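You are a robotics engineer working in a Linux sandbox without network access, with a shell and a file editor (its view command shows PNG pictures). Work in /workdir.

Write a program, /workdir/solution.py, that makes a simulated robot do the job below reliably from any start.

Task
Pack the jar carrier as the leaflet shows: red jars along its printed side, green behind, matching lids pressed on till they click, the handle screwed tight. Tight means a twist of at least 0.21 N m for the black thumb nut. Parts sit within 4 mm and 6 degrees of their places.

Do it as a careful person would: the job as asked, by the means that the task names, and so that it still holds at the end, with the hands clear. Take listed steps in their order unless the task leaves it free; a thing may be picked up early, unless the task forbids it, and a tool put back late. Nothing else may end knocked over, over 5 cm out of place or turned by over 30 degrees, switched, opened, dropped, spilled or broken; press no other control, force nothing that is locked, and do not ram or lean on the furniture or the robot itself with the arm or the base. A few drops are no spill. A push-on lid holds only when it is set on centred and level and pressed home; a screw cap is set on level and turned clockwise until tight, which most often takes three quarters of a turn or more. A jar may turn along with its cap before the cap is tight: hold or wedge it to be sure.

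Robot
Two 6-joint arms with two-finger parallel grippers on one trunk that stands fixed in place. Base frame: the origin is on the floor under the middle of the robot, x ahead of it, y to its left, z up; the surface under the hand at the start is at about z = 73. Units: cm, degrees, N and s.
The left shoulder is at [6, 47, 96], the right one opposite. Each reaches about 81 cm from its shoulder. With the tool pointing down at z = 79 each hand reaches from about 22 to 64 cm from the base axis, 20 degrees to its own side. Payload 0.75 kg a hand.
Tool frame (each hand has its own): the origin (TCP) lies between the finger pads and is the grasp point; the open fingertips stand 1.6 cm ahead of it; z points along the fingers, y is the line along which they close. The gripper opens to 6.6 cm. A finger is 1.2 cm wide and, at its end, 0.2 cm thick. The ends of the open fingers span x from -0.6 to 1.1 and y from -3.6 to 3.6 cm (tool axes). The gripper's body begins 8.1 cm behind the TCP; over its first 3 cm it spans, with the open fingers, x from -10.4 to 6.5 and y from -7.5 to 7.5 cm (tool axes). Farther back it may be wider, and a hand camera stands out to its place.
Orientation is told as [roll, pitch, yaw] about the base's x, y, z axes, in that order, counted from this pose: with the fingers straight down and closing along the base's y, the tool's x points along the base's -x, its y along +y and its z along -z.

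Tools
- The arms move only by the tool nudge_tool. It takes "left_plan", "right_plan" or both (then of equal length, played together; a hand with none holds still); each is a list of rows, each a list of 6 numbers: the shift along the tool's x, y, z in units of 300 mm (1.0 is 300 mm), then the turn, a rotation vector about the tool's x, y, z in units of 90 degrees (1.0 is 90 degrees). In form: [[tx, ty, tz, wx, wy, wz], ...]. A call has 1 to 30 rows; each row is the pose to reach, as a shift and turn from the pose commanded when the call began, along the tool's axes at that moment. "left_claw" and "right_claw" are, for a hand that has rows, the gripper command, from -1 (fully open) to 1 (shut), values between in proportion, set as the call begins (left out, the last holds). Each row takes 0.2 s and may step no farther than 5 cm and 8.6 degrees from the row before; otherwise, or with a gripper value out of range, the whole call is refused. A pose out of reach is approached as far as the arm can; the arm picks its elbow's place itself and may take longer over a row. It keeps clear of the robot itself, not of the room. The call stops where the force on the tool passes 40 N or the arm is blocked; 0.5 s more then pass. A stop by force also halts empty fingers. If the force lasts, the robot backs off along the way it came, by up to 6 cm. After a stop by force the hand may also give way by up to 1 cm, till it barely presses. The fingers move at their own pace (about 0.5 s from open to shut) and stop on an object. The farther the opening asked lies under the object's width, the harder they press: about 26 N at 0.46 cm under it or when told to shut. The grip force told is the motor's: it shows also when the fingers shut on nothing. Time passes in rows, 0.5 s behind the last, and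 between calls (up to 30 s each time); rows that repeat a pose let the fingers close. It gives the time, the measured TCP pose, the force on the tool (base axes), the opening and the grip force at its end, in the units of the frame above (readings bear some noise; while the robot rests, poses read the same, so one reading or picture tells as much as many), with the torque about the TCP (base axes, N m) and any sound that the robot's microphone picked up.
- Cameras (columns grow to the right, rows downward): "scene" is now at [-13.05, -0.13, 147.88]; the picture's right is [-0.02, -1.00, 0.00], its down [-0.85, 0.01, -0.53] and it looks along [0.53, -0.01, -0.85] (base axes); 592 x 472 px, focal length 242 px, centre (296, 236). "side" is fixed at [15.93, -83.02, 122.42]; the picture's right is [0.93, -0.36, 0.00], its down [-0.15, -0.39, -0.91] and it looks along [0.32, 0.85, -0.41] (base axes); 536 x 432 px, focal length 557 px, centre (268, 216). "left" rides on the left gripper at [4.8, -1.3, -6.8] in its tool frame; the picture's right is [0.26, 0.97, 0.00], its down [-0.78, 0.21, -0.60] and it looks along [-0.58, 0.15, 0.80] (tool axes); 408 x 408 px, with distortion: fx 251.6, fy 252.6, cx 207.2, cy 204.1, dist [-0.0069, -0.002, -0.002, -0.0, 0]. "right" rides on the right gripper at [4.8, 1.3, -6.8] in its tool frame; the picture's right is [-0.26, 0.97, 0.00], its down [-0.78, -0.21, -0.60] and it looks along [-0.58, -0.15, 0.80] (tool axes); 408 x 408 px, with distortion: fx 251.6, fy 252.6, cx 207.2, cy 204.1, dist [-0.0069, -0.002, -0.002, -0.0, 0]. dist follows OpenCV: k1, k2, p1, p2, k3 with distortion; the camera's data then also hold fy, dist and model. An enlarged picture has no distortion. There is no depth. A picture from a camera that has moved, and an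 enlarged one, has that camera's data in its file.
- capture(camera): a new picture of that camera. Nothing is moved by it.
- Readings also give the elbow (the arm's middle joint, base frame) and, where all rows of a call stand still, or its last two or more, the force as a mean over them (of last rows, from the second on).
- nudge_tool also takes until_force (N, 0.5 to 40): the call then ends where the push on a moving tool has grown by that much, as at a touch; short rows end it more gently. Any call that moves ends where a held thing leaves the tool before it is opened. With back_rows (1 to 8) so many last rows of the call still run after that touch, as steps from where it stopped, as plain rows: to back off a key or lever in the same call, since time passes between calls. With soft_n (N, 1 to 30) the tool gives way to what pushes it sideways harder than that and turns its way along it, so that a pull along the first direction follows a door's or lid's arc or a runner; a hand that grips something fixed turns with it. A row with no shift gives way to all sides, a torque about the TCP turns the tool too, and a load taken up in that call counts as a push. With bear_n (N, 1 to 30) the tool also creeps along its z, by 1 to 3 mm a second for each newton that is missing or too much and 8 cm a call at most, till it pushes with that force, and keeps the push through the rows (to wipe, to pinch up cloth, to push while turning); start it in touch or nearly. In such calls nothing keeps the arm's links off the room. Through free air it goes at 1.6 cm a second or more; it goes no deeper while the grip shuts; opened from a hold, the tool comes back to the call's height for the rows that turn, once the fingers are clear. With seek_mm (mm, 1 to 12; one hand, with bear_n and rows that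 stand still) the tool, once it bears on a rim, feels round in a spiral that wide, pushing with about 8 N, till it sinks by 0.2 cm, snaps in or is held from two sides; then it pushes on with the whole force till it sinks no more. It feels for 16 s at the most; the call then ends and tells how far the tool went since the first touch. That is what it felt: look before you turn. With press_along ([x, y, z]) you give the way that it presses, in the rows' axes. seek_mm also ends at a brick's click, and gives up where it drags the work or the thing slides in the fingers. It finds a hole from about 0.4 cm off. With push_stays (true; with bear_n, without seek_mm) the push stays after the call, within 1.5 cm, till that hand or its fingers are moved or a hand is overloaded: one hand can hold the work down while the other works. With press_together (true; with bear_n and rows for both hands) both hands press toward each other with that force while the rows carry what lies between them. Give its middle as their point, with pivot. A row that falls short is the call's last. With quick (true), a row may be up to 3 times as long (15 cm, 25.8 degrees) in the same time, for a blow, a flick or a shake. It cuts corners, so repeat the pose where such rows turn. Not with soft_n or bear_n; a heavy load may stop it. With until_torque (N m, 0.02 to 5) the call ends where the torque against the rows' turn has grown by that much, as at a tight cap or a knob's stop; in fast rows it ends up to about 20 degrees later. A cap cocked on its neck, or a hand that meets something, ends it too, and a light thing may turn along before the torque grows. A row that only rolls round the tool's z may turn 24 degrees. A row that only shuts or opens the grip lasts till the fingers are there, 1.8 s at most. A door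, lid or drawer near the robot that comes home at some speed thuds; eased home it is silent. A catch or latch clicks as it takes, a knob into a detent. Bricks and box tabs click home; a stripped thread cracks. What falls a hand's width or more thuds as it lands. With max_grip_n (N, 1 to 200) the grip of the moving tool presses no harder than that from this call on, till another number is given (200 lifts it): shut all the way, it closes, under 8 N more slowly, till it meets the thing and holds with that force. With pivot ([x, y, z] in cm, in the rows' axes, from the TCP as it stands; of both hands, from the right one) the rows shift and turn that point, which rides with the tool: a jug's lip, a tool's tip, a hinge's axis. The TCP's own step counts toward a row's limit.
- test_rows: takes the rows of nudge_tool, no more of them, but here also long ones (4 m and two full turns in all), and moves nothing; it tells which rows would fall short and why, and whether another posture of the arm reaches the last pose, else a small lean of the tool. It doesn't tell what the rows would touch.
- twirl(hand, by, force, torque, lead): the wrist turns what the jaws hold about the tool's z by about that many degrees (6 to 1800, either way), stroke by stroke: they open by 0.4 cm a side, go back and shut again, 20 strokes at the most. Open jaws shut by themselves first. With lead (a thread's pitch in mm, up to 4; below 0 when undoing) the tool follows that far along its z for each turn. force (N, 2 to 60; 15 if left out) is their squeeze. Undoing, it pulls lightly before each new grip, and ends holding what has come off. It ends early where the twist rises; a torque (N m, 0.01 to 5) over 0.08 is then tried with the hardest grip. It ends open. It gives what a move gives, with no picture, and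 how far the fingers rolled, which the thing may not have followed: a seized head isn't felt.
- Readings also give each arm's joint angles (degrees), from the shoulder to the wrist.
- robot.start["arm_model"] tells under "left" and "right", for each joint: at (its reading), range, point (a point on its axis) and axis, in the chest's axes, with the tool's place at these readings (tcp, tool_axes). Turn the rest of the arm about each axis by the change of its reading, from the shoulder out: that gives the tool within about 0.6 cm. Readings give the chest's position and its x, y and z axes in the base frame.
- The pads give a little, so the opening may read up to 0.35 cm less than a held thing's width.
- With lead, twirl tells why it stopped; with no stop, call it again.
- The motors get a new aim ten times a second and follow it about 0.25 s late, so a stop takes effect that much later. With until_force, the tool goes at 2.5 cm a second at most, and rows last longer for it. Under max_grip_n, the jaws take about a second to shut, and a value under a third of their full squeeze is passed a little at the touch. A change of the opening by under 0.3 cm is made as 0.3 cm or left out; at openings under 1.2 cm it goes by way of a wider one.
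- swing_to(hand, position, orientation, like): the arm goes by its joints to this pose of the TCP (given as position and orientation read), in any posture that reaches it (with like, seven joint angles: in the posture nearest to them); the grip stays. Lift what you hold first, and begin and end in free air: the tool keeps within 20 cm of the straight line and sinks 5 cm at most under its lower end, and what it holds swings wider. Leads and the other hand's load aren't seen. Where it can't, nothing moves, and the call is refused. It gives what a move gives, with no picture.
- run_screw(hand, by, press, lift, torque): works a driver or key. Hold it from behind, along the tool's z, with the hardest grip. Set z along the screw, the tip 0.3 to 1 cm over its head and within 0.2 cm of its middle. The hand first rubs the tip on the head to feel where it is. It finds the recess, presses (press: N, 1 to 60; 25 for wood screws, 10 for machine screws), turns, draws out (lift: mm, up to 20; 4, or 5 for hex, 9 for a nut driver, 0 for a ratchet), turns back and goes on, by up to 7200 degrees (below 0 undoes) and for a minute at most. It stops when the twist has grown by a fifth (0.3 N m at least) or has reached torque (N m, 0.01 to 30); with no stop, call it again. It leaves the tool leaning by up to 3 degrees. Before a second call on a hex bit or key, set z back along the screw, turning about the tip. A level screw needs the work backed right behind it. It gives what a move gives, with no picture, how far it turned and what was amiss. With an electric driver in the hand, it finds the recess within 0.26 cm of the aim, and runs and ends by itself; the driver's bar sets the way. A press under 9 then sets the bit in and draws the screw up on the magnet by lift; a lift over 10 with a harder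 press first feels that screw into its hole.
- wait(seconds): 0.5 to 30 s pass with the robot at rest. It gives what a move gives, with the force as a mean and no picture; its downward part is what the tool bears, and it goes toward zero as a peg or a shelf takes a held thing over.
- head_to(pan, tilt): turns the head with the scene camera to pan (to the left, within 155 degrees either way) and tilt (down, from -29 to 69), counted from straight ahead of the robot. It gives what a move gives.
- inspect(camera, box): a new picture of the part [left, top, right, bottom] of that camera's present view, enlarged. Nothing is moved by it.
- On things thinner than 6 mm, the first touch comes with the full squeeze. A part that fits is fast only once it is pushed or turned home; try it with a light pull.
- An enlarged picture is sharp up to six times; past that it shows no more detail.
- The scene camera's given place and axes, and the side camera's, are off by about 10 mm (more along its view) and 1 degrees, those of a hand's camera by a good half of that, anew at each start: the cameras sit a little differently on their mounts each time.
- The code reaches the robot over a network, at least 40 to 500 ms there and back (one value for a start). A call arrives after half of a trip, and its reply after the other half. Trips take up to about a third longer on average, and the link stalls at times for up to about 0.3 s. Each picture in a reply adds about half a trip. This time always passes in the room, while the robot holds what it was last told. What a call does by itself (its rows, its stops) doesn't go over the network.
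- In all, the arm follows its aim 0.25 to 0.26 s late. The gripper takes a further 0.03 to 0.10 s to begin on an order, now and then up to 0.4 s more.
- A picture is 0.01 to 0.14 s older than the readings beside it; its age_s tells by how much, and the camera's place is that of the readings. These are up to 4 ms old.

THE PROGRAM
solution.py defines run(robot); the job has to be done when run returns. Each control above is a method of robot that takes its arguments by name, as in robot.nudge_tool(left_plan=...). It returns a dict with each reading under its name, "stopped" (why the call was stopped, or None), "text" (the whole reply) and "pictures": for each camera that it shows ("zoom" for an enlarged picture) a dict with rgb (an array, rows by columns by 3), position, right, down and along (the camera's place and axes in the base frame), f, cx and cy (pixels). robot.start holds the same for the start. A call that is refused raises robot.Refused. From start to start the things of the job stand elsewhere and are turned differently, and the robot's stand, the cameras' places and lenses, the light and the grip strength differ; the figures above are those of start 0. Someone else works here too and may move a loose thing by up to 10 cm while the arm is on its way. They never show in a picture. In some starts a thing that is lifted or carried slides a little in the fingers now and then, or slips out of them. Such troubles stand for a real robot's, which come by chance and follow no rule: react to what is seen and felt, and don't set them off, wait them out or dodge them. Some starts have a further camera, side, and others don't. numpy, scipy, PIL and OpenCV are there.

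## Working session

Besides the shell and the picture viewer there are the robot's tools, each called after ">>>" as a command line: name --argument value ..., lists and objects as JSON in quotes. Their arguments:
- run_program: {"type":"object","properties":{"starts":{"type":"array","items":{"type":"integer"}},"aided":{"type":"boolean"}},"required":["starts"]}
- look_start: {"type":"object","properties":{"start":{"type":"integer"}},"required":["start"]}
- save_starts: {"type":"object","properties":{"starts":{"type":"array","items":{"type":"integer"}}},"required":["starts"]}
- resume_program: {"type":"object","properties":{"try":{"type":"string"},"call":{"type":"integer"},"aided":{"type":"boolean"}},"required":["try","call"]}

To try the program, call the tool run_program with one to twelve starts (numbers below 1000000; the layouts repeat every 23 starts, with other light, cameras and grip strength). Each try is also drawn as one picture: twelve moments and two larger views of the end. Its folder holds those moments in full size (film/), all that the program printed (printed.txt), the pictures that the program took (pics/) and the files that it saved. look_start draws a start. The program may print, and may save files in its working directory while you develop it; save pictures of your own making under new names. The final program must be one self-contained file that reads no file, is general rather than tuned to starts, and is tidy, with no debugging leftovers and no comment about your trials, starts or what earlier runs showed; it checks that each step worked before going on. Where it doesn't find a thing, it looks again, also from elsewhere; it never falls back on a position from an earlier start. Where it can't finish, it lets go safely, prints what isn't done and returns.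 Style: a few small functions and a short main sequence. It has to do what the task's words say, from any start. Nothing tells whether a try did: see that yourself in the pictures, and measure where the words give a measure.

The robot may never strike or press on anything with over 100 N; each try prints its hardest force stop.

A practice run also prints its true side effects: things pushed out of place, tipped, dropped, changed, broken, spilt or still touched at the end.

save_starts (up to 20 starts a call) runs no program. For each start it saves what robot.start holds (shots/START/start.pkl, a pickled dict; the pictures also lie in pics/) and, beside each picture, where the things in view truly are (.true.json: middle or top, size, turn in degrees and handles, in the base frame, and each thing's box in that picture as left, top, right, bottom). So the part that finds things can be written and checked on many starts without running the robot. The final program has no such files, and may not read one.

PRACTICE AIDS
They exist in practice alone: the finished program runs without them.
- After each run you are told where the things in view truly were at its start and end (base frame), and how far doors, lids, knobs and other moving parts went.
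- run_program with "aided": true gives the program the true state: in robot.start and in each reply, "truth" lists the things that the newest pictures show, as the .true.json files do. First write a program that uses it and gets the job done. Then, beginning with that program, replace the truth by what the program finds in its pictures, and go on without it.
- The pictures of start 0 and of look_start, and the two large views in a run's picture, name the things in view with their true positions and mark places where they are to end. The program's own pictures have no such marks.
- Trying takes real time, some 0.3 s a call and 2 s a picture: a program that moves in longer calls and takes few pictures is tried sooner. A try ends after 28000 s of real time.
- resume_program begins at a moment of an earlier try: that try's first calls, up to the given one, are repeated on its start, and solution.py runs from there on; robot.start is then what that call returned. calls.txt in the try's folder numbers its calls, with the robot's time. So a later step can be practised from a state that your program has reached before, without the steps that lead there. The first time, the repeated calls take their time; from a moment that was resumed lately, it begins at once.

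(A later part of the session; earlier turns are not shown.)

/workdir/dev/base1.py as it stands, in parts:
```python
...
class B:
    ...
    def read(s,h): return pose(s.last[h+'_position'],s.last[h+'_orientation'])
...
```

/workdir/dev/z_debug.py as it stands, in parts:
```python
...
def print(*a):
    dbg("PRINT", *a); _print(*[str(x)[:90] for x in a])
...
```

```bash
cd /workdir; cat src/c_vision.py
```

```text
# ---------------------------------------------------------------- what is believed about poses

class Belief:
    """One Gaussian over the small pose errors of all cameras, joints and things."""

    def __init__(self):
        self.mean, self.cov = np.zeros(0), np.zeros((0, 0))

    def new_slot(self):
        self.mean, self.cov = np.pad(self.mean, (0, 6)), np.pad(self.cov, (0, 6))
        return slice(len(self.mean) - 6, len(self.mean))


class Node:
    """A frame that lies at `base` in its parent's frame, give or take an error that is estimated."""

    def __init__(self, belief, parent, base, doubt):
        self.belief, self.slot = belief, belief.new_slot()
        self.attach(parent, base, doubt)

    def attach(self, parent, base, doubt):
        self.parent, self.base = parent, base
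        self.fade(0.0, doubt)

    def put(self, pose, doubt, parent=None):
        self.attach(parent, pose if parent is None else inv(parent.pose) @ pose, doubt)

    def fade(self, keep, doubt):
        """Keeps only that share of what is known of the error, and adds fresh doubt."""
        self.belief.mean[self.slot] *= keep
        self.belief.cov[self.slot] *= keep
        self.belief.cov[:, self.slot] *= keep
        self.belief.cov[self.slot, self.slot] += doubt

    @property
    def local(self):
        return self.base @ twist(self.belief.mean[self.slot])

    @property
    def pose(self):
        return self.local if self.parent is None else self.parent.pose @ self.local

    def chain(self):
        return [self] if self.parent is None else self.parent.chain() + [self]

    def jacobian(self):
        matrix, pose = np.zeros((6, len(self.belief.mean))), np.eye(4)
        for node in self.chain():
            pose = pose @ node.local
            matrix[:, node.slot] = adjoint(pose)
        return matrix

    def relative_jacobian(self, other):
        """How the errors move this node against the other one, in this node's axes."""
        return adjoint(inv(self.pose)) @ (self.jacobian() - other.jacobian())


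IN_HAND = spread((0.25, 0.06, 0.25), (0.8, 4, 0.8))
NUT_IN_HAND = spread((0.25, 0.06, 0.25), (0.5, 1, 0.5))


class Thing(Node):
    """A part of the job. `holder` is the hand that holds it, if one does, `packed` tells that it was put in,
    and `twist` is the greatest twist that it bore."""

    def __init__(self, belief, kind):
        super().__init__(belief, None, np.eye(4), np.zeros((6, 6)))
        self.kind, self.shape = kind, SHAPES[kind]
        self.redness, self.twist, self.lost, self.packed, self.holder = 0.0, 0.0, False, False, None

    @property
    def colour(self):
        return "" if self.kind not in ("jar", "lid") else "red" if self.redness > 0 else "green"

    @property
    def missing(self):
        return self.lost or isinstance(self.parent, Thing) and self.parent.missing

    def __repr__(self):
        return f"{self.colour} {self.kind}".strip()

    @property
    def body(self):
        """What moves when this thing is pushed: a lid that is on takes its jar along."""
        return self.parent if getattr(self.parent, "kind", "") == "jar" else self

    def play(self):
        """How the thing may shift unseen, in the fingers or on what it stands on."""
        if self.holder:
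            carry = adjoint(inv(self.local))
            return carry @ (NUT_IN_HAND if self.kind == "nut" else IN_HAND) @ carry.T
        return on_table(0.25, 0 if self.shape.round else 1.2)

    def loosen(self):
        self.body.fade(1.0, self.play() / 9)

    def hold(self, hand, local):
        self.holder, self.base = hand, local
        self.attach(hand.tool, local, np.zeros((6, 6)))
        self.fade(0.0, self.play() / 4)

    def set_down(self, parent, level):
        """Takes the thing to be standing where it is let go, at that height."""
        pose, self.holder = self.pose, None
        pose = standing(*pose[:2, 3], yaw_of(pose), level)
        self.put(pose, self.play() + spread((0, 0, 0.04), (0.3, 0.3, 0)) * bool(parent), parent)
        if self.body is not self:
            parent.put(pose @ shift(0, 0, -LID_SEAT), self.play(), parent.parent)
            self.attach(parent, shift(0, 0, LID_SEAT), spread(0.03, (0.3, 0.3, 0)))


def on_table(cm, degrees):
    return spread((cm, cm, 0.01), (0.02, 0.02, degrees))


# ---------------------------------------------------------------- pictures

def ramp(value, low, high):
    return np.clip((value - low) / (high - low), 0, 1)


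def thinned(rows, count):
    return rows[np.linspace(0, len(rows) - 1, min(count, len(rows))).astype(int)]


def camera_pose(picture):
    axes = np.array([picture["right"], picture["down"], picture["along"]]).T
    return frame(picture["position"], Rotation.from_matrix(axes).as_matrix())


class View:
    """An undistorted picture. `free` is false where the robot or the picture's border is in the way."""

    def __init__(self, picture, camera):
        self.camera, self.f, self.rgb = camera, picture["f"], picture["rgb"]
        self.centre = np.array([picture["cx"], picture["cy"]]) - 0.5
        if "dist" in picture:
            lens, ideal = (np.array([[self.f, 0, self.centre[0]], [0, fy, self.centre[1]], [0, 0, 1]])
                           for fy in (picture["fy"], self.f))
            maps = cv2.initUndistortRectifyMap(lens, np.array(picture["dist"]), None, ideal,
                                               self.rgb.shape[1::-1], cv2.CV_32FC1)
            self.rgb = cv2.remap(self.rgb, *maps, cv2.INTER_CUBIC, borderMode=cv2.BORDER_REPLICATE)
        self.image = np.log(cv2.GaussianBlur(self.rgb.astype(np.float32), (0, 0), 0.6) + 25)
        self.free = np.pad(np.ones(np.subtract(self.rgb.shape[:2], 8), bool), 4)
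        self.ridges, self.paints = None, None

    def pixels(self, seen):
        """Projects points that are given in the camera's frame."""
        return self.f * seen[..., :2] / np.maximum(seen[..., 2:], 0.01) + self.centre

    def project(self, points):
        return self.pixels(apply(inv(self.camera.pose), points))

    def at(self, layer, pixels):
        index = np.rint(pixels).astype(int)
        return layer[index[..., 1].clip(0, layer.shape[0] - 1), index[..., 0].clip(0, layer.shape[1] - 1)]

    def cover(self, hulls, margin):
        """A mask of the convex hulls of these sets of corners, widened by so many cm."""
        mask = np.zeros(self.free.shape, np.uint8)
        for seen in (apply(inv(self.camera.pose), corners) for corners in hulls):
            if seen[:, 2].min() > 1:
                outline = cv2.convexHull(self.pixels(seen).astype(np.int32))
                cv2.fillConvexPoly(mask, outline, 1)
                cv2.polylines(mask, [outline], True, 1, int(2 * margin * self.f / seen[:, 2].max()) + 1)
        return mask > 0

    def trace(self, relative, edges):
        """Edge points in the camera's frame, and the edges' normals in the picture."""
        seen = apply(relative, edges[:, :3])
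        along = edges[:, 3:6] @ np.swapaxes(relative[..., :3, :3], -1, -2)
        tangent = along[..., :2] * seen[..., 2:] - seen[..., :2] * along[..., 2:]
        return seen, tangent[..., ::-1] * (-1, 1) / (norm(tangent, axis=-1, keepdims=True) + 1e-9)

    def nearest_edges(self, pixels, normals, window):
        """How far along each normal the picture shows an edge, and how clearly (0 to 1)."""
        across, along = np.arange(-window - 1.5, window + 1.51, 0.5), np.linspace(-2.5, 2.5, 5)
        strip = (pixels[:, None, None] + normals[:, None, None] * across[:, None, None]
                 + (normals[:, ::-1] * (1, -1))[:, None, None] * along[:, None]).astype(np.float32)
        profile = cv2.remap(self.image, strip.reshape(len(pixels), -1, 2), None, cv2.INTER_LINEAR,
                            borderMode=cv2.BORDER_REPLICATE).reshape(len(pixels), len(across), 5, 3).mean(2)
        slope = norm(profile[:, 2:] - profile[:, :-2], axis=2)
        before, here, after, across = slope[:, :-2], slope[:, 1:-1], slope[:, 2:], across[2:-2]
        peak = (here >= before) & (here > after) & (here > 0.025)
        merit = peak * np.minimum(here, 0.25) * np.exp(-0.85 * (across / window) ** 2)
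        best = np.arange(len(pixels)), merit.argmax(1)
        fraction = (before - after)[best] / np.minimum((before - 2 * here + after)[best], -1e-6)
        return across[best[1]] + 0.25 * fraction.clip(-1, 1), peak[best] * np.minimum(here[best] / 0.08, 1)

    def edge_scores(self, relatives, edges, count=120):
        """How well the edges meet the picture's, for each of many poses in the camera's frame."""
        if self.ridges is None:
            dx, dy = (cv2.Sobel(self.image, cv2.CV_32F, *order) / 8 for order in ((1, 0), (0, 1)))
            total = np.sqrt((dx ** 2 + dy ** 2).sum(2)) + 1e-4
            slopes = (norm(dx * np.cos(a) + dy * np.sin(a), axis=2) for a in np.arange(12) * np.pi / 12)
            layers = ((np.tanh(slope / 0.1) * (slope / total) ** 8).astype(np.float32) for slope in slopes)
            self.ridges = np.dstack([(cv2.GaussianBlur(layer, (0, 0), 2) - cv2.GaussianBlur(layer, (0, 0), 6))
                                     * self.free for layer in layers])
        edges, scores = thinned(edges, count), []
        for chunk in np.array_split(relatives, len(relatives) // 1500 + 1):
            seen, normals = self.trace(chunk, edges)
            index = np.rint(self.pixels(seen)).astype(int).clip(0, np.subtract(self.free.shape[::-1], 1))
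            slant = np.rint(np.arctan2(normals[..., 1], normals[..., 0]) * 12 / np.pi).astype(int) % 12
            scores.append(self.ridges[index[..., 1], index[..., 0], slant].mean(1))
        return np.concatenate(scores)

    def learn_paints(self, bare):
        """Grades every pixel by its colour against the table's, which shows at the pixels `bare`."""
        light = np.log(cv2.GaussianBlur(self.rgb.astype(np.float32), (0, 0), 0.8) + 6)
        red, green, blue = np.moveaxis(light - np.median(self.at(light, bare), axis=0), 2, 0)
        warmth, tint = red - blue, red - green - 0.6 * (green - blue)
        paints = {"red": ramp(red - green, 0.3, 0.5), "warmth": warmth.clip(-0.45, 0.6),
                  "green": ramp(green - red, 0.35, 0.55) * ramp(green - blue, -0.3, -0.15)}
        grey = ramp(-warmth, 0.05, 0.18) * (1 - paints["green"])
        paints.update(bright=paints["red"] + paints["green"], pale=grey * ramp(green, -0.15, 0.15),
                      black=grey * ramp(-green, -0.1, 0.15))
        paints["table"] = (ramp(-np.abs(tint), -0.16, -0.11) * ramp(-np.abs(warmth), -0.6, -0.5)
                           * (1 - ramp(-warmth, 0.1, 0.2) * ramp(green, 0.2, 0.35)))
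        self.paints = paints

    def warm_rims(self, relatives, edges, gap):
        """For each pose, the share of the outline that is warmer in hue inside than outside."""
        warmth, scores = cv2.GaussianBlur(self.paints["warmth"], (0, 0), gap / 2), []
        for chunk in np.array_split(relatives, len(relatives) // 2000 + 1):
            seen, normals = self.trace(chunk, edges)
            facing = [(edges[:, k:k + 3] @ np.swapaxes(chunk[:, :3, :3], 1, 2) * seen).sum(2) < 0 for k in (6, 9)]
            outward = facing[0].astype(int) - facing[1]
            pixels, step = self.pixels(seen), gap * normals * outward[..., None]
            rise = ramp(self.at(warmth, pixels - step) - self.at(warmth, pixels + step), 0.02, 0.09)
            scores.append((rise * self.at(self.free, pixels)).sum(1) / np.abs(outward).sum(1).clip(1))
        return np.concatenate(scores)


class Sight:
    """Edges of one body that a view should show, and how well it does."""

    def __init__(self, view, node, edges, share=1.0):
        self.view, self.node, self.edges, self.share, self.support = view, node, edges, share, 0.0

    def measure(self, pose, window):
        """The normal equations for a small twist of the body, in its own axes."""
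        relative = inv(self.view.camera.pose) @ pose
        seen, normals = self.view.trace(relative, self.edges)
        offsets, clearness = self.view.nearest_edges(self.view.pixels(seen), normals, window)
        self.support = np.mean(np.minimum(2 * clearness, 1) * (np.abs(offsets) < 1.0))
        scale = self.view.f / seen[:, 2:]
        pull = np.c_[normals, -(normals * seen[:, :2]).sum(1) / seen[:, 2]] * scale @ relative[:3, :3]
        rows = np.c_[pull, np.cross(self.edges[:, :3], pull)]
        weighted = rows * (0.8 * clearness / (1 + (offsets / (0.3 * window)) ** 2))[:, None]
        return weighted.T @ rows, weighted.T @ offsets

    def refine(self, pose, doubt, windows=(5, 4, 3, 2, 2)):
        """Fits this body alone, with the camera as it is believed to be."""
        error = np.zeros(6)
        for window in windows:
            matrix, vector = self.measure(pose @ twist(error), window)
            error = np.linalg.solve(np.eye(6) + doubt @ matrix, doubt @ (vector + matrix @ error))
        self.measure(pose @ twist(error), 2)
        return pose @ twist(error)


MODEL_DOUBT = spread(0.015, 0.1)


def fit_sights(belief, sights, prior, windows):
    """Moves the belief's mean to fit all sights at once. Gives the covariance that results."""
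    size = len(prior)
    for window in windows:
        total, pull = np.zeros((size, size)), np.zeros(size)
        for sight in sights:
            matrix, vector = sight.measure(sight.node.pose, window)
            moves = sight.node.relative_jacobian(sight.view.camera)
            soften = moves.T @ inv(np.eye(6) + matrix @ MODEL_DOUBT)
            total += soften @ matrix @ moves
            pull += soften @ vector
        cov = np.linalg.solve(np.eye(size) + belief.cov @ total, belief.cov)
        belief.mean = prior + cov @ (pull + total @ (belief.mean - prior))
    return (cov + cov.T) / 2


def steer(node, other, change):
    """Changes the belief's mean as little as may be, so that `node` makes this twist against `other`."""
    moves = node.relative_jacobian(other)
    gain = node.belief.cov @ moves.T
    node.belief.mean = node.belief.mean + gain @ np.linalg.solve(moves @ gain + spread(0.02, 0.02), change)


def steps(reach, step):
    count = int(reach / step + 0.5)
    return np.arange(-count, count + 1) * step


def twists_from(vectors):
    poses = np.tile(np.eye(4), (len(vectors), 1, 1))
    poses[:, :3, 3], poses[:, :3, :3] = vectors[:, :3], Rotation.from_rotvec(vectors[:, 3:]).as_matrix()
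    return poses


def twists(*axes):
    """The poses for all combinations of values along and about the six axes (cm, degrees)."""
    grid = np.stack(np.meshgrid(*axes, indexing="ij"), -1).reshape(-1, 6)
    return twists_from(np.c_[grid[:, :3], np.radians(grid[:, 3:])])
```

```bash
cd /workdir; cat dev/z_debug.py dev/tools.py dev/smoke.py dev/t_plan.py dev/par.sh
```

```text
# ================= debug hooks (dev only)
import os, pickle, time, traceback
np.set_printoptions(suppress=True, linewidth=200, precision=2)
DBG = dict(n=0, calls=0, truth=None, t=0.0, pics=True, packer=None)
_print = print
LOGF = open("log.txt", "w")
def dbg(*a):
    _print(f"{DBG['calls']:4d} {DBG['t']:6.1f}", *a, file=LOGF, flush=True)
class Spy:
    def __init__(s, robot): s.r = robot; s.start = robot.start; s.Refused = robot.Refused
    def __getattr__(s, name):
        def call(**k):
            r = getattr(s.r, name)(**k); DBG["calls"] += 1
            if name in ("capture", "inspect"): DBG["pic"] = DBG.get("pic", -1) + 1; list(r["pictures"].values())[0]["n"] = DBG["pic"]
            if "truth" in r: DBG["truth"] = r["truth"]
            if "time" in r: DBG["t"] = r["time"]
            if name not in ("capture", "inspect"):
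                extra = [l for l in r["text"].split("\n") if l.strip() and not l.startswith(("left_", "right_", "time", "chest", "head pan", "truth", "left joints", "right joints"))]
                if extra: dbg("   TEXT", name, " | ".join(extra)[:600])
            return r
        return call
def overlay(view, w, scale=2):
    im = cv2.resize(view.rgb, None, fx=scale, fy=scale, interpolation=cv2.INTER_CUBIC)
    for s in w.sights(view):
        for p in view.project(apply(s.node.pose, s.edges[:, :3])):
            cv2.circle(im, tuple(np.round(((p + .5) * scale - .5) * 16).astype(int).tolist()), 12, (255, 0, 255) if s.node.holder else (0, 255, 255), -1, cv2.LINE_AA, 4)
    return im
def fmt(pose):
    v = untwist(pose); return f"[{v[0]:.2f} {v[1]:.2f} {v[2]:.2f} | {np.degrees(v[3]):.1f} {np.degrees(v[4]):.1f} {np.degrees(v[5]):.1f}]"
def wrap(cls, name, after=None, before=None):
    if not hasattr(cls, name): return
    old = getattr(cls, name)
    def new(self, *a, **k):
        st = before(self, *a, **k) if before else None
        r = old(self, *a, **k)
        if after: after(self, r, st, *a, **k)
        return r
    setattr(cls, name, new)
wrap(View, "__init__", lambda v, r, st, picture, camera: setattr(v, "n", picture.get("n")))
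def _track_b(w, views, things): return [(t, t.pose, inv(views[0].camera.pose) @ t.pose) for t in things], views[0].camera.pose
def _track_a(w, r, st, views, things):
    DBG["n"] += 1; v = views[0]; cam = "scene" if v.camera is w.scene else [h.name for h in w.hands.values() if h.camera is v.camera][0]
    s = "; ".join(f"{t} {r.get(t, -1):.2f} d{v.camera.pose[:3, :3] @ ((inv(v.camera.pose) @ t.pose)[:3, 3] - rel[:3, 3])}" + (f" tilt {tilt_of(t.pose):.1f}" if t.holder else "") for t, p, rel in st[0][:3])
    low = [f"{t}:{x:.2f}" for t, x in r.items() if x < 0.5]
    dbg(f"  look#{DBG['n']} {cam} mean {np.mean(list(r.values()) or [0]):.2f} n{len(r)}", s, "LOW" if low else "", *low)
    if DBG["pics"]:
        cv2.imwrite(f"o{DBG['n']:03d}_{cam}.jpg", overlay(v, w)[..., ::-1], [1, 85])
        pickle.dump(dict(cam=v.camera.pose, f=v.f, centre=v.centre, things=[(t.kind, t.pose, bool(t.holder)) for t in w.known()], call=DBG["calls"], pic=v.n, tools={n: (h.tool.pose, h.width) for n, h in w.hands.items()}), open(f"o{DBG['n']:03d}_{cam}.pkl", "wb"))
wrap(World, "track", _track_a, _track_b)
def _move_a(arm, r, st, *legs, **k):
    tgt = legs[-1][-1]
    dbg(f" move {arm.name[0]} {[len(l) for l in legs]} to {tgt[:3, 3]} lean {180 - tilt_of(tgt):.0f} err {arm.pose[:3, 3] - tgt[:3, 3]} {np.degrees(norm(untwist(inv(tgt) @ arm.pose)[3:])):.1f} dq {arm.hand.angles - arm.hand.angles_for(tgt)} F {arm.reading('contact_force')} w {arm.hand.width}")
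wrap(Arm, "move", _move_a)
MOVES = open("moves.pkl", "wb")
def _send_a(arm, r, st, commands, *a, **k):
    pickle.dump(dict(hand=arm.name, qc=joints_for(arm.name, arm.command), q=arm.hand.angles, q0=st, drag=arm.drag, load=arm.load.kind if arm.load else None, by=traceback.extract_stack()[-3].name, n=len(commands), call=DBG["calls"], F=arm.reading("contact_force"), T=arm.reading("wrist_torque"), qr=arm.reading("joint angles"), bias=arm.bias.copy(), stop=r, z=arm.pose[2, 3]), MOVES); MOVES.flush()
wrap(Arm, "send", _send_a, lambda arm, *a, **k: arm.hand.angles.copy())
wrap(Arm, "press", lambda arm, r, st, tgt, force, *a: dbg(f" press {arm.name[0]} {force} err {arm.pose[:3, 3] - tgt[:3, 3]} {np.degrees(norm(untwist(inv(tgt) @ arm.pose)[3:])):.1f} dq {arm.hand.angles - arm.hand.angles_for(tgt)} F {arm.reading('contact_force')} T {arm.reading('wrist_torque')} w {arm.hand.width}"))
wrap(Arm, "grip", lambda arm, r, st, *a, **k: dbg(f" grip {arm.name[0]} {a} w {arm.hand.width} f {arm.reading('grasp_force')} F {arm.reading('contact_force')}"))
wrap(Packer, "pick", None, lambda p, arm, thing, plan: dbg(f"PICK {thing} {arm.name} at {thing.pose[:2, 3]} cost {plan.cost:.1f} lean {180 - tilt_of(plan.grasp.tool):.0f} tcp {plan.grasp.tool[:3, 3]}"))
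for _n in ("pull", "put_on_table", "bring", "seat", "release", "set_aside", "clear_hands", "find_things", "put_back", "fit_lid", "fit_handle", "fit_nut", "tip_in", "centre"):
    wrap(Packer, _n, None, lambda p, *a, _n=_n, **k: dbg(_n.upper(), *[x[:3, 3] if isinstance(x, np.ndarray) else x for x in a if isinstance(x, (np.ndarray, Thing))]))
def _thr(p, r, st, arm, place):
    c = p.world.carrier; dbg("  THREADED", r, "ends", apply(inv(c.pose) @ arm.load.pose, [(0, y, 0) for y in (-STUD_Y, STUD_Y)]).ravel())
wrap(Packer, "threaded", _thr)
wrap(Arm, "rub", lambda arm, r, st, tgt, *a: dbg(f" rub {a} err {arm.pose[:3, 3] - tgt[:3, 3]} F {arm.reading('contact_force')}"))
wrap(Arm, "roll", lambda arm, r, st, *a, **k: dbg(f" roll {np.round(a, 1)} {r} j6 {arm.hand.angles[5]:.1f} z {arm.pose[2, 3] - TABLE:.2f} F {arm.reading('contact_force')} T {arm.reading('wrist_torque')} w {arm.hand.width}"))
wrap(Packer, "over_nut", lambda p, r, st, arm, nut, *a: DBG.update(nut=nut))
wrap(Arm, "screw", lambda arm, r, st, *a: dbg(f" SCREW {a} twist {r} nut z {DBG['nut'].pose[2, 3] - TABLE:.2f}"))
wrap(Packer, "inspect", lambda p, r, st, *a: dbg("INSPECT", r, np.array([p.fault(s) for s in STEPS])))
def truth_report(p):
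    T = DBG["truth"]
    if not T: return
    T = [t for t in T if "centre" in t]
    c = [t for t in T if t["name"] == "jar carrier"]
    if not c: return
    C = standing(*c[0]["centre"][:2], c[0]["yaw"] + 90); dbg("   TRUE carrier", c[0]["centre"], c[0]["yaw"] + 90, "believed", p.world.carrier.pose[:2, 3], round(yaw_of(p.world.carrier.pose), 1))
    for t in T:
        q = apply(inv(C), np.array(t["centre"]))
        if t is not c[0] and abs(q[0]) < 8 and abs(q[1]) < 12: dbg("   TRUE", t["name"], q, "yaw", t["yaw"] - c[0]["yaw"], "tilt", t["tilt"], t["foot_top_z"])
def _pack_b(p, k):
    step = STEPS[k]; dbg(f"STEP {k} {step.colour} {step.kind}")
    state = dict(world=p.world, overview=p.overview, arms={n: {k: v for k, v in vars(a).items() if k != "robot"} for n, a in p.arms.items()}, calls=DBG["calls"], other={k: v for k, v in vars(p).items() if k not in ("robot", "world", "planner", "arms", "overview")})
    class P(pickle.Pickler):
        def persistent_id(s, o):
            if isinstance(o, type) and o.__name__ in globals() and globals()[o.__name__] is o and o.__module__ == World.__module__: return ("cls", o.__name__)
            if isinstance(o, Shape): return ("shape", [k for k, v in SHAPES.items() if v is o][0])
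    P(open(f"state{k}.pkl", "wb")).dump(state)
    if k >= STOP: raise SystemError("STOP")
wrap(Packer, "achieve", lambda p, r, st, k: (k in (2, 8, 14, 17) and truth_report(p), dbg("   FAULTS", np.array([p.fault(s) for s in STEPS[:k + 1]]))), _pack_b)
def print(*a):
    dbg("PRINT", *a); _print(*[str(x)[:90] for x in a])
wrap(World, "survey", lambda w, r, st, *a, **k: dbg("SURVEY lacking", w.lacking()))
def load_state(p, path):
    class U(pickle.Unpickler):
        def persistent_load(s, i): return globals()[i[1]] if i[0] == "cls" else SHAPES[i[1]]
    st = U(open(path, "rb")).load(); p.world = st["world"]; p.overview = st["overview"]; p.planner = Planner(p.world); DBG["calls"] = st["calls"]; vars(p).update(st["other"])
    for n, a in p.arms.items(): vars(a).update(st["arms"][n])
_run = run
def run(robot):
    t0 = time.time()
    try:
        if RESUME:
            p = Packer.__new__(Packer); p.robot = Spy(robot); p.arms = {n: Arm.__new__(Arm) for n in SIDE}
            for a in p.arms.values(): a.robot = p.robot
            load_state(p, RESUME[0]); resumed(p, RESUME[1])
        else:
            globals()["STEPS_"] = STEPS; _run(Spy(robot))
    except Exception:
        dbg(' / '.join(l.strip() for l in traceback.format_exc().split(chr(10)) if 'in new' not in l and 'r = old' not in l and '~~' not in l and '^^' not in l)[-700:]); print(traceback.format_exc().strip().split(chr(10))[-1][-200:])
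    print("calls", DBG["calls"], "sim", DBG["t"], "real", round(time.time() - t0))
def resumed(p, k):
    for t in p.world.things: vars(t).setdefault("twist", 0.0)
    for a in p.arms.values(): vars(a).setdefault("adrift", False)
    for stage in STAGES:
        for number in stage:
            if number >= k: p.achieve(number)
        if stage[-1] >= k:
            for number in p.inspect(stage): p.achieve(number)
exec(open('dev/lib.py').read())
def overlay(view,w,scale=1):
    im=cv2.resize(view.rgb,None,fx=scale,fy=scale,interpolation=cv2.INTER_CUBIC); im[~cv2.resize(view.free.astype(np.uint8),None,fx=scale,fy=scale).astype(bool)]//=2
    for s in w.sights(view):
        for p in view.project(apply(s.node.pose,s.edges[:,:3])): cv2.circle(im,tuple(np.round(((p+.5)*scale-.5)*16).astype(int)),10,(0,255,255),-1,cv2.LINE_AA,4)
    return im
def errs(w,truth):
    T=np.array([t['centre'][:2] for t in truth]); K=[t['name'].split()[-1] for t in truth]
    P=np.array([t.pose[:2,3] for t in w.known()]); N=np.array([t.kind.split()[-1] for t in w.known()])
    off=np.zeros(2); c=K.index('carrier'); off=w.carrier.pose[:2,3]-T[c]
    I=[np.argmin(norm(P-t-off,axis=1)+100*(N!=k)) for t,k in zip(T,K)]
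    D=P[I]-T; A=P[I]-P[I].mean(0); B=T-T.mean(0); a=np.arctan2((B[:,0]*A[:,1]-B[:,1]*A[:,0]).sum(),(A*B).sum())
    R=turn('z',np.degrees(a))[:2,:2]; res=A-B@R.T
    col=sum(w.known()[i].colour!={'smooth':'red','crunchy':'green','red':'red','green':'green'}.get(t['name'].split()[0],'') for i,t in zip(I,truth))
    return f"off {D.mean(0).round(1)} rot {np.degrees(a):.1f} worst {norm(res,axis=1).max():.2f} {K[norm(res,axis=1).argmax()]} col {col}"
def load(n):
    L=pickle.load(open(glob.glob(f'runs/00[78]_start{n}/log.pkl')[0],'rb')); w=World(L['start'])
    E=[e for e in L['log'] if e['tag'] in('half','all')]; w.scene.base=camera_pose(E[0]['pic'])
    for h in w.hands.values(): h.take(E[0]['read'])
    V=[View(e['pic'],w.scene) for e in E]
    for v in V: w.mask_robot(v)
    return L,w,V
import json
class Fixed:
    def __init__(s,pose): s.pose=pose
def logged(run):
    """All looks of a run as (number, name, View, things, tools)."""
    pics=sorted(glob.glob(f'runs/{run}/pics/*.png'),key=lambda f:int(os.path.basename(f).split('_')[0]))
    pics=[p for p in pics if not os.path.basename(p).startswith('000_')]; out=[]
    for f in sorted(glob.glob(f'runs/{run}/o*.pkl')):
        d=pickle.load(open(f,'rb')); k=int(os.path.basename(f)[1:4]); name=f.split('_')[-1][:-4]
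        if 'pic' not in d and k<4: continue
        p=pics[d.get('pic',k+2)]; pic=json.load(open(p[:-3]+'json')); pic['rgb']=cv2.imread(p)[...,::-1].copy()
        v=View(pic,Fixed(d['cam'])); v.path=p
        for n,(pose,width) in d['tools'].items():
            hulls=[apply(pose,c) for c in gripper_hulls(n,width)]
            v.free&=~v.cover(hulls[:4] if n==name else hulls,0.15 if n==name else 0.5)
        out.append((k,name,v,d['things'],d['tools']))
    return out
def fit_dims(looks,kind,make,x0,prior=0.3,windows=(4,3,2,2)):
    """Fits the parameters of a shape to logged looks, with a small free twist per sight."""
    x=np.array(x0,float); w=World.__new__(World)
    for window in windows:
        shape=make(x); H=np.eye(len(x))/prior**2; g=(np.array(x0)-x)/prior**2; n=0; alts=[make(x+0.004*e) for e in np.eye(len(x))]
        for k,name,v,things,tools in looks:
            for i,(kd,pose,held) in enumerate(things):
                if kd!=kind: continue
                others=[(SHAPES[a],b) for j,(a,b,c) in enumerate(things) if j!=i]
                eye=apply(inv(pose),v.camera.pose[:3,3]); E=shape.outline(eye); shown=w.visible(v,apply(pose,E[:,:3]),others+[(shape,pose)])
                A=[a.outline(eye) for a in alts]
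                if shown.sum()<25: continue
                s=Sight(v,None,E[shown]); pose=s.refine(pose,spread(0.1,0.5),(3,2))
                if s.support<0.55: continue
                rel=inv(v.camera.pose)@pose; seen,nm=v.trace(rel,E[shown]); px=v.pixels(seen); off,cl=v.nearest_edges(px,nm,window)
                D=[]
                for a in A:
                    if len(a)!=len(E): a=a[np.argmin(norm(E[:,None,:3]-a[None,:,:3],axis=2)+10*(1-np.abs(E[:,3:]@a[:,3:].T)),axis=1)]
                    D.append(((v.pixels(apply(rel,a[shown,:3]))-px)*nm).sum(1)/0.004)
                D=np.array(D).T; D[np.abs(D)>200]=0
                T=np.array([((v.pixels(apply(rel@twist(1e-4*e),E[shown,:3]))-px)*nm).sum(1)/1e-4 for e in np.eye(6)]).T
                wt=cl/(1+(off/(0.3*window))**2); M=np.c_[D,T]; HH=(M*wt[:,None]).T@M; gg=(M*wt[:,None]).T@off; m=len(x)
                P=inv(HH[m:,m:]+inv(spread(0.1,0.5))); H+=HH[:m,:m]-HH[:m,m:]@P@HH[m:,:m]; g+=gg[:m]-HH[:m,m:]@P@gg[m:]; n+=1
        x=x+np.linalg.solve(H,g)
    return x,np.sqrt(np.diag(inv(H))),n
def state(run,k):
    class U(pickle.Unpickler):
        def persistent_load(s, i): return globals()[i[1]] if i[0] == "cls" else SHAPES[i[1]]
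    return U(open(f'runs/{run}/state{k}.pkl', "rb")).load()
# runs solution.py against an ideal mock robot with blind looks; catches plain Python errors
import sys,os,pickle,glob,runpy,numpy as np
from scipy.spatial.transform import Rotation
n=int(sys.argv[1]) if len(sys.argv)>1 else 9; faults=set(map(int,sys.argv[2:]))
L=pickle.load(open(glob.glob(f'/workdir/runs/00[78]_start{n}/log.pkl')[0],'rb'))
os.makedirs('/tmp/smoke',exist_ok=True); os.chdir('/tmp/smoke')
G={'__name__':'sol'}; exec(compile(open('/workdir/solution.py').read(),'solution.py','exec'),G)
E=L['log']; scene=[e for e in E if e['tag'] in('half','all')]; P=[None]
init=G['Packer'].__init__
def _init(s,r): init(s,r); P[0]=s
G['Packer'].__init__=_init
G['Packer'].look=lambda s,arm,things,scene=False:{t:1 for t in things}
def blind(s,step):
    for t in s.dropped: t.lost=False; t.put(s.homes[t][1],t.play(),s.homes[t][0])
    s.dropped=[]
_fault=G['Packer'].fault
G['Packer'].fault=lambda s,step:_fault(s,step)/3
G['Packer'].find_things=blind
def _ins(s,numbers):
    s.clear_hands(); return []
G['Packer'].inspect=_ins
class R:
    class Refused(Exception): pass
    def __init__(s): s.start=L['start']; s.state={k:v for k,v in scene[0]['read'].items()}; s.k=0; s.cmd={}; s.n=0; s.near={}
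    def reply(s,**k):
        s.n+=1; return {**s.state,'stopped':None,'text':'heard: snap\nok','time':float(s.n),**k}
    def head_to(s,**k): return s.reply()
    def wait(s,**k): return s.reply()
    def swing_to(s,hand,position,orientation): s.cmd[hand]=G['tool_at'](position,orientation); return s.reply()
    def capture(s,camera):
        e=scene[2] if camera=='scene' else [e for e in E if e['tag']=='park' and e['cam']==camera][0]; return {'pictures':{camera:dict(e['pic'])},'text':''}
    def inspect(s,camera,box): s.k+=1; return {'pictures':{'zoom':dict(scene[(s.k-1)%3]['pic'])},'text':''}
    def twirl(s,hand,**k): s.state[hand+'_gripper_width']=3.8; return s.reply(text='the twist reached 0.3 N m')
    def nudge_tool(s,**k):
        for h in('left','right'):
            if h+'_plan' not in k: continue
            rows=np.array(k[h+'_plan'])*np.repeat((30,np.pi/2),3); T=[np.eye(4)]+[G['twist'](r) for r in rows]
            for a,b in zip(T,T[1:]):
                d=G['untwist'](np.linalg.inv(a)@b); assert np.linalg.norm(d[:3])<=5 and np.degrees(np.linalg.norm(d[3:]))<=(24 if np.abs(d[:5]).max()<1e-6 else 8.6)
            s.cmd[h]=s.cmd[h]@T[-1]; q=G['joints_for'](h,s.cmd[h]); q=q+G['sagging'](q)*0.8; pose=G['joint_frames'](h,q)[-1]
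            s.state[h+'_position']=pose[:3,3].tolist(); s.state[h+'_orientation']=Rotation.from_matrix((pose@G['DOWN'].T)[:3,:3]).as_euler('xyz',degrees=True).tolist()
            if h+'_claw' in k:
                w=(1-k[h+'_claw'])*3.3
                if w<0.01:
                    t=min([t for t in P[0].world.known() if t.kind in G['WIDTHS']],key=lambda t:np.linalg.norm((t.pose-pose)[:3,3]+(0,0,t.shape.height))); w=G['WIDTHS'][t.kind]-0.12
                s.state[h+'_gripper_width']=w
            if 'until_torque' in k:
                s.strokes=getattr(s,'strokes',0)+1
                if s.strokes%7==0: s.state[h+'_wrist_torque']=[0,0,0.4]; return s.reply(stopped='the torque grew')
            if s.n+1 in faults: s.state[h+'_gripper_width']=0.0; return s.reply(stopped='the held thing left the tool')
        return s.reply()
G['run'](R())
# plays the sequence with perfect execution
_a=sys.argv if 'sys' in dir() else None
src=open('dev/t_plan0.py').read(); exec(src[:src.index("if __name__")])
class FArm:
    def __init__(s,n): s.name=n; s.load=None
class Fake(Packer):
    def __init__(s,w): s.world=w; s.planner=Planner(w); s.arms={n:FArm(n) for n in SIDE}; s.out=[]
    def pick(s,arm,thing,plan): arm.load=thing; s.plan=plan
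    def put_on_table(s,arm,goal): arm.load.put(goal,on_table(0,0)); s.out.append(f"[{arm.load.kind}>{goal[0,3]:.0f},{goal[1,3]:.0f} {desc(s.plan)}]")
    def insert(s,arm,step): arm.load.put(s.plan.goal,on_table(0,0),s.seat_of(step)[0]); s.out.append(desc(s.plan).replace('.','')[0]+f"{s.plan.cost:.0f}")
    def centre(s,*a): pass
    def release(s,*a): pass
    def tighten(s,*a): pass
    def pull(s,pose):
        plan=s.planner.direct(s.world.carrier,pose); c=s.world.carrier; s.out.append(f"<C {c.pose[0,3]:.0f},{c.pose[1,3]:.0f},{yaw_of(c.pose):.0f}>{pose[0,3]:.0f},{pose[1,3]:.0f},{yaw_of(pose):.0f} {desc(plan)}>"); c.put(pose,on_table(0,0))
for n in map(int,sys.argv[1:]):
    f=Fake(world(n)); t0=time.time()
    try:
        for number,step in enumerate(STEPS):
            if number in (0,1,3): f.draw_carrier(STEPS[number:])
            f.pack(STEPS[number:])
    except Trouble as e: f.out.append('FAIL '+str(e))
    print(n,*f.out,round(time.time()-t0),'s',flush=True)
#!/bin/bash
# usage: par.sh script  -> runs on starts 0-19 in two halves
export OMP_NUM_THREADS=1 OPENBLAS_NUM_THREADS=1
python3 $1 0 1 2 3 4 5 6 7 8 9 > /tmp/o1 2>&1 &
python3 $1 10 11 12 13 14 15 16 17 18 19 > /tmp/o2 2>&1; wait; cat /tmp/o1 /tmp/o2 | sed 's/\b0\././g'
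```

View /workdir/start0/pics/000_scene.png

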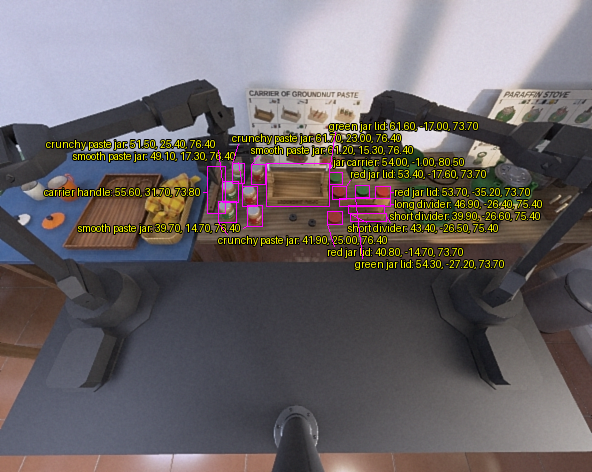

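```bash
cd /workdir; ls runs | tail -40; ls runs/021_start13 | head -30; cat dev/t_plan0.py dev/t_leaf.py dev/lib.py; ls shots; cat shots/13/pics/*scene*true.json | head -c 1500
```

```text
013_start1
013_start10
013_start2
013_start7
013_start9
014_start0
014_start1
014_start10
014_start2
014_start7
014_start9
015_start10
016_start10
017_start10
018_start10
019_start9
020_start11
020_start12
020_start13
020_start14
020_start15
020_start2
020_start3
020_start4
020_start5
020_start6
020_start7
020_start8
021_start1
021_start10
021_start11
021_start13
021_start15
021_start16
021_start17
021_start18
021_start19
021_start5
021_start6
021_start8
calls.txt
film
film.png
log.txt
moves.pkl
o001_scene.jpg
o001_scene.pkl
o002_left.jpg
o002_left.pkl
o003_right.jpg
o003_right.pkl
o004_scene.jpg
o004_scene.pkl
o005_left.jpg
o005_left.pkl
o006_left.jpg
o006_left.pkl
o007_scene.jpg
o007_scene.pkl
o008_left.jpg
o008_left.pkl
o009_scene.jpg
o009_scene.pkl
o010_left.jpg
o010_left.pkl
o011_scene.jpg
o011_scene.pkl
o012_left.jpg
o012_left.pkl
o013_left.jpg
exec(open('dev/tools.py').read())
def world(n):
    L,w0,V=load(n); w=pickle.load(open(f'/tmp/wh{n}.pkl','rb'))
    for t in w.things: t.shape=SHAPES[t.kind]
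    e=[e for e in L['log'] if e['tag']=='all'][0]
    for h in w.hands.values(): h.take(e['read'])
    v=View(e['pic'],w.scene); w.mask_robot(v); w.map_ground(v); w.find_front(v); w.leaflet=standing(85,0); w.find_leaflet(v); return w
def desc(p):
    if p.cost>=NEVER: return '--'
    t=p.grasp.tool; return f"{p.hand[0]}{p.cost:.1f}/{180-tilt_of(t):.0f}"
PL=[('long divider',shift(0,0,FLOOR))]+[('short divider',standing(0,y,90,FLOOR)) for y in(3.3,-3.3)]+[('jar',shift(x,y,FLOOR)) for x in(3.3,-3.3) for y in(-6.6,0,6.6)]+[('lid',shift(x,y,FLOOR+LID_SEAT)) for x in(3.3,-3.3) for y in(6.6,0,-6.6)]+[('handle',shift(0,0,POST_TOP))]+[('nut',shift(0,y,HANDLE_TOP)) for y in(10.55,-10.55)]
if __name__=='__main__':
    w=world(0); P=Planner(w); print(len(gripper_points('left',6.0)[0]))
    for C in [(44,0,0),(46,0,0),(48,0,0),(50,0,0),(54,0,0),(46,5,0),(46,5,-15),(44,8,-15),(46,-4,0),(51,7,0)]:
        for t in w.things: t.lost=t.kind!='carrier'
        w.carrier.put(standing(*C),on_table(0,0)); t0=time.time(); out=[]
        for kind,pl in PL:
            t=[t for t in w.things if t.kind==kind and t.lost][0]; up=kind=='nut'
            e=P.ends(t,w.carrier.pose@pl,0.8,up); G=grasps(kind,up); s=[]
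            for h in SIDE:
                c=e[h][0]+[g.cost for g in G]; s.append('-' if c.min()>=NEVER else f'{c.min():.0f}')
            out.append('/'.join(s)); t.put(w.carrier.pose@pl,on_table(0,0)); t.lost=False
        print(C,'div',*out[:3],' jar',*out[3:9],' lid',*out[9:15],' h',*out[15:],round(time.time()-t0,1))
exec(open('dev/tools.py').read())
ims=[]
for d in sorted(glob.glob('runs/020_start*'))+sorted(glob.glob('runs/01[0-9]_start*'))[-3:]:
    try: w=state(d[5:],0)['world']
    except Exception as e: continue
    L=[p for p in sorted(glob.glob(d+'/pics/*zoom.png'))][2]
    pic=json.load(open(L[:-3]+'json')); pic['rgb']=cv2.imread(L)[...,::-1].copy(); v=View(pic,w.scene); im=pic['rgb'][...,::-1].copy()
    w.find_leaflet(v); P=apply(w.leaflet,[(0,-21,0),(0,21,0),(0,21,30),(0,-21,30)])
    cv2.polylines(im,[v.project(P).astype(np.int32)],True,(0,0,255),1); h=im.shape[0]
    im=cv2.resize(im[:int(h*.55)],(440,150)); cv2.putText(im,d[9:]+str(w.leaflet[:2,3]),(3,140),0,.45,(0,255,255)); ims.append(im)
    print(d,[t for t in w.things if t.lost],end='; ')
ims+=[ims[0]*0]*(-len(ims)%3)
cv2.imwrite('/tmp/m.png',np.vstack([np.hstack(ims[i:i+3]) for i in range(0,len(ims),3)]))
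import sys,pickle,glob,time,os
for f in sorted(glob.glob('/workdir/src/[a-y]_*.py')): exec(compile(open(f).read(),f,'exec'))
np.set_printoptions(suppress=True,linewidth=200,precision=3)
0
1
10
11
12
13
14
15
16
17
18
19
2
3
4
5
6
7
8
9
{"time_s": 0.0, "things": [{"name": "jar carrier", "centre": [52.1, 10.4, 80.5], "size": [22.9, 14.3, 15.0], "yaw": -91.0, "tilt": 0, "foot_top_z": [73.0, 88.0], "box": [264, 183, 338, 239]}, {"name": "long divider", "centre": [44.0, -13.9, 75.4], "size": [19.1, 0.5, 3.6], "yaw": -69.0, "tilt": 0, "foot_top_z": [73.6, 77.2], "box": [344, 231, 404, 250]}, {"name": "short divider", "centre": [37.5, -16.3, 75.4], "size": [12.5, 0.5, 3.6], "yaw": -69.0, "tilt": 0, "foot_top_z": [73.6, 77.2], "box": [361, 251, 403, 266]}, {"name": "short divider", "centre": [40.7, -15.1, 75.4], "size": [12.5, 0.5, 3.6], "yaw": -69.0, "tilt": 0, "foot_top_z": [73.6, 77.2], "box": [357, 242, 398, 257]}, {"name": "smooth paste jar", "centre": [38.7, 20.5, 76.4], "size": [5.0, 5.0, 6.8], "yaw": -67.0, "tilt": 0, "foot_top_z": [73.0, 79.8], "box": [255, 229, 273, 252]}, {"name": "smooth paste jar", "centre": [49.4, 27.1, 76.4], "size": [5.0, 5.0, 6.8], "yaw": -82.0, "tilt": 0, "foot_top_z": [73.0, 79.8], "box": [244, 202, 260, 225]}, {"name": "smooth paste jar", "centre": [64.2, 21.8, 76.4], "size": [5.0, 5.0, 6.8], "yaw": -99.0, "tilt": 0, "foot_top_z": [73.0, 79.8], "box": [268, 175, 283, 193]}, {"name": "crunchy paste jar", "centre": [38.2, 35.3, 76.4], "size": [5.0, 5.0, 6.8], "yaw": -91.0, "tilt": 0, "foot_top_z": [73.0, 79.8], "box": [209, 225, 229, 248]}, {"name": "crunchy paste jar", "centre": [51.0, 34.7, 76.4], "size": [5.0, 5.0, 6.8], "yaw": -104.0, "tilt": 0, "foot_top_z": [73.0, 79.8], "bo
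```

```bash
cd /workdir; export OMP_NUM_THREADS=1 OPENBLAS_NUM_THREADS=1; cat > /tmp/t1.py <<'E'
exec(open('dev/tools.py').read())
ims=[]
for n in (13,19,5,17,8,1):
    d=f'runs/021_start{n}'
    L=[p for p in sorted(glob.glob(d+'/pics/*zoom.png'))][1]
    im=cv2.imread(L); print(im.shape); im=cv2.resize(im,(500,int(500*im.shape[0]/im.shape[1]))); cv2.putText(im,str(n),(3,20),0,.6,(0,255,255)); ims.append(im[:400] if im.shape[0]>=400 else np.pad(im,((0,400-im.shape[0]),(0,0),(0,0))))
cv2.imwrite('/tmp/m.png',np.vstack([np.hstack(ims[i:i+3]) for i in range(0,len(ims),3)]))
E
python3 /tmp/t1.py
```

```text
(472, 592, 3)
(472, 592, 3)
(472, 592, 3)
(472, 592, 3)
(472, 592, 3)
(472, 592, 3)
```

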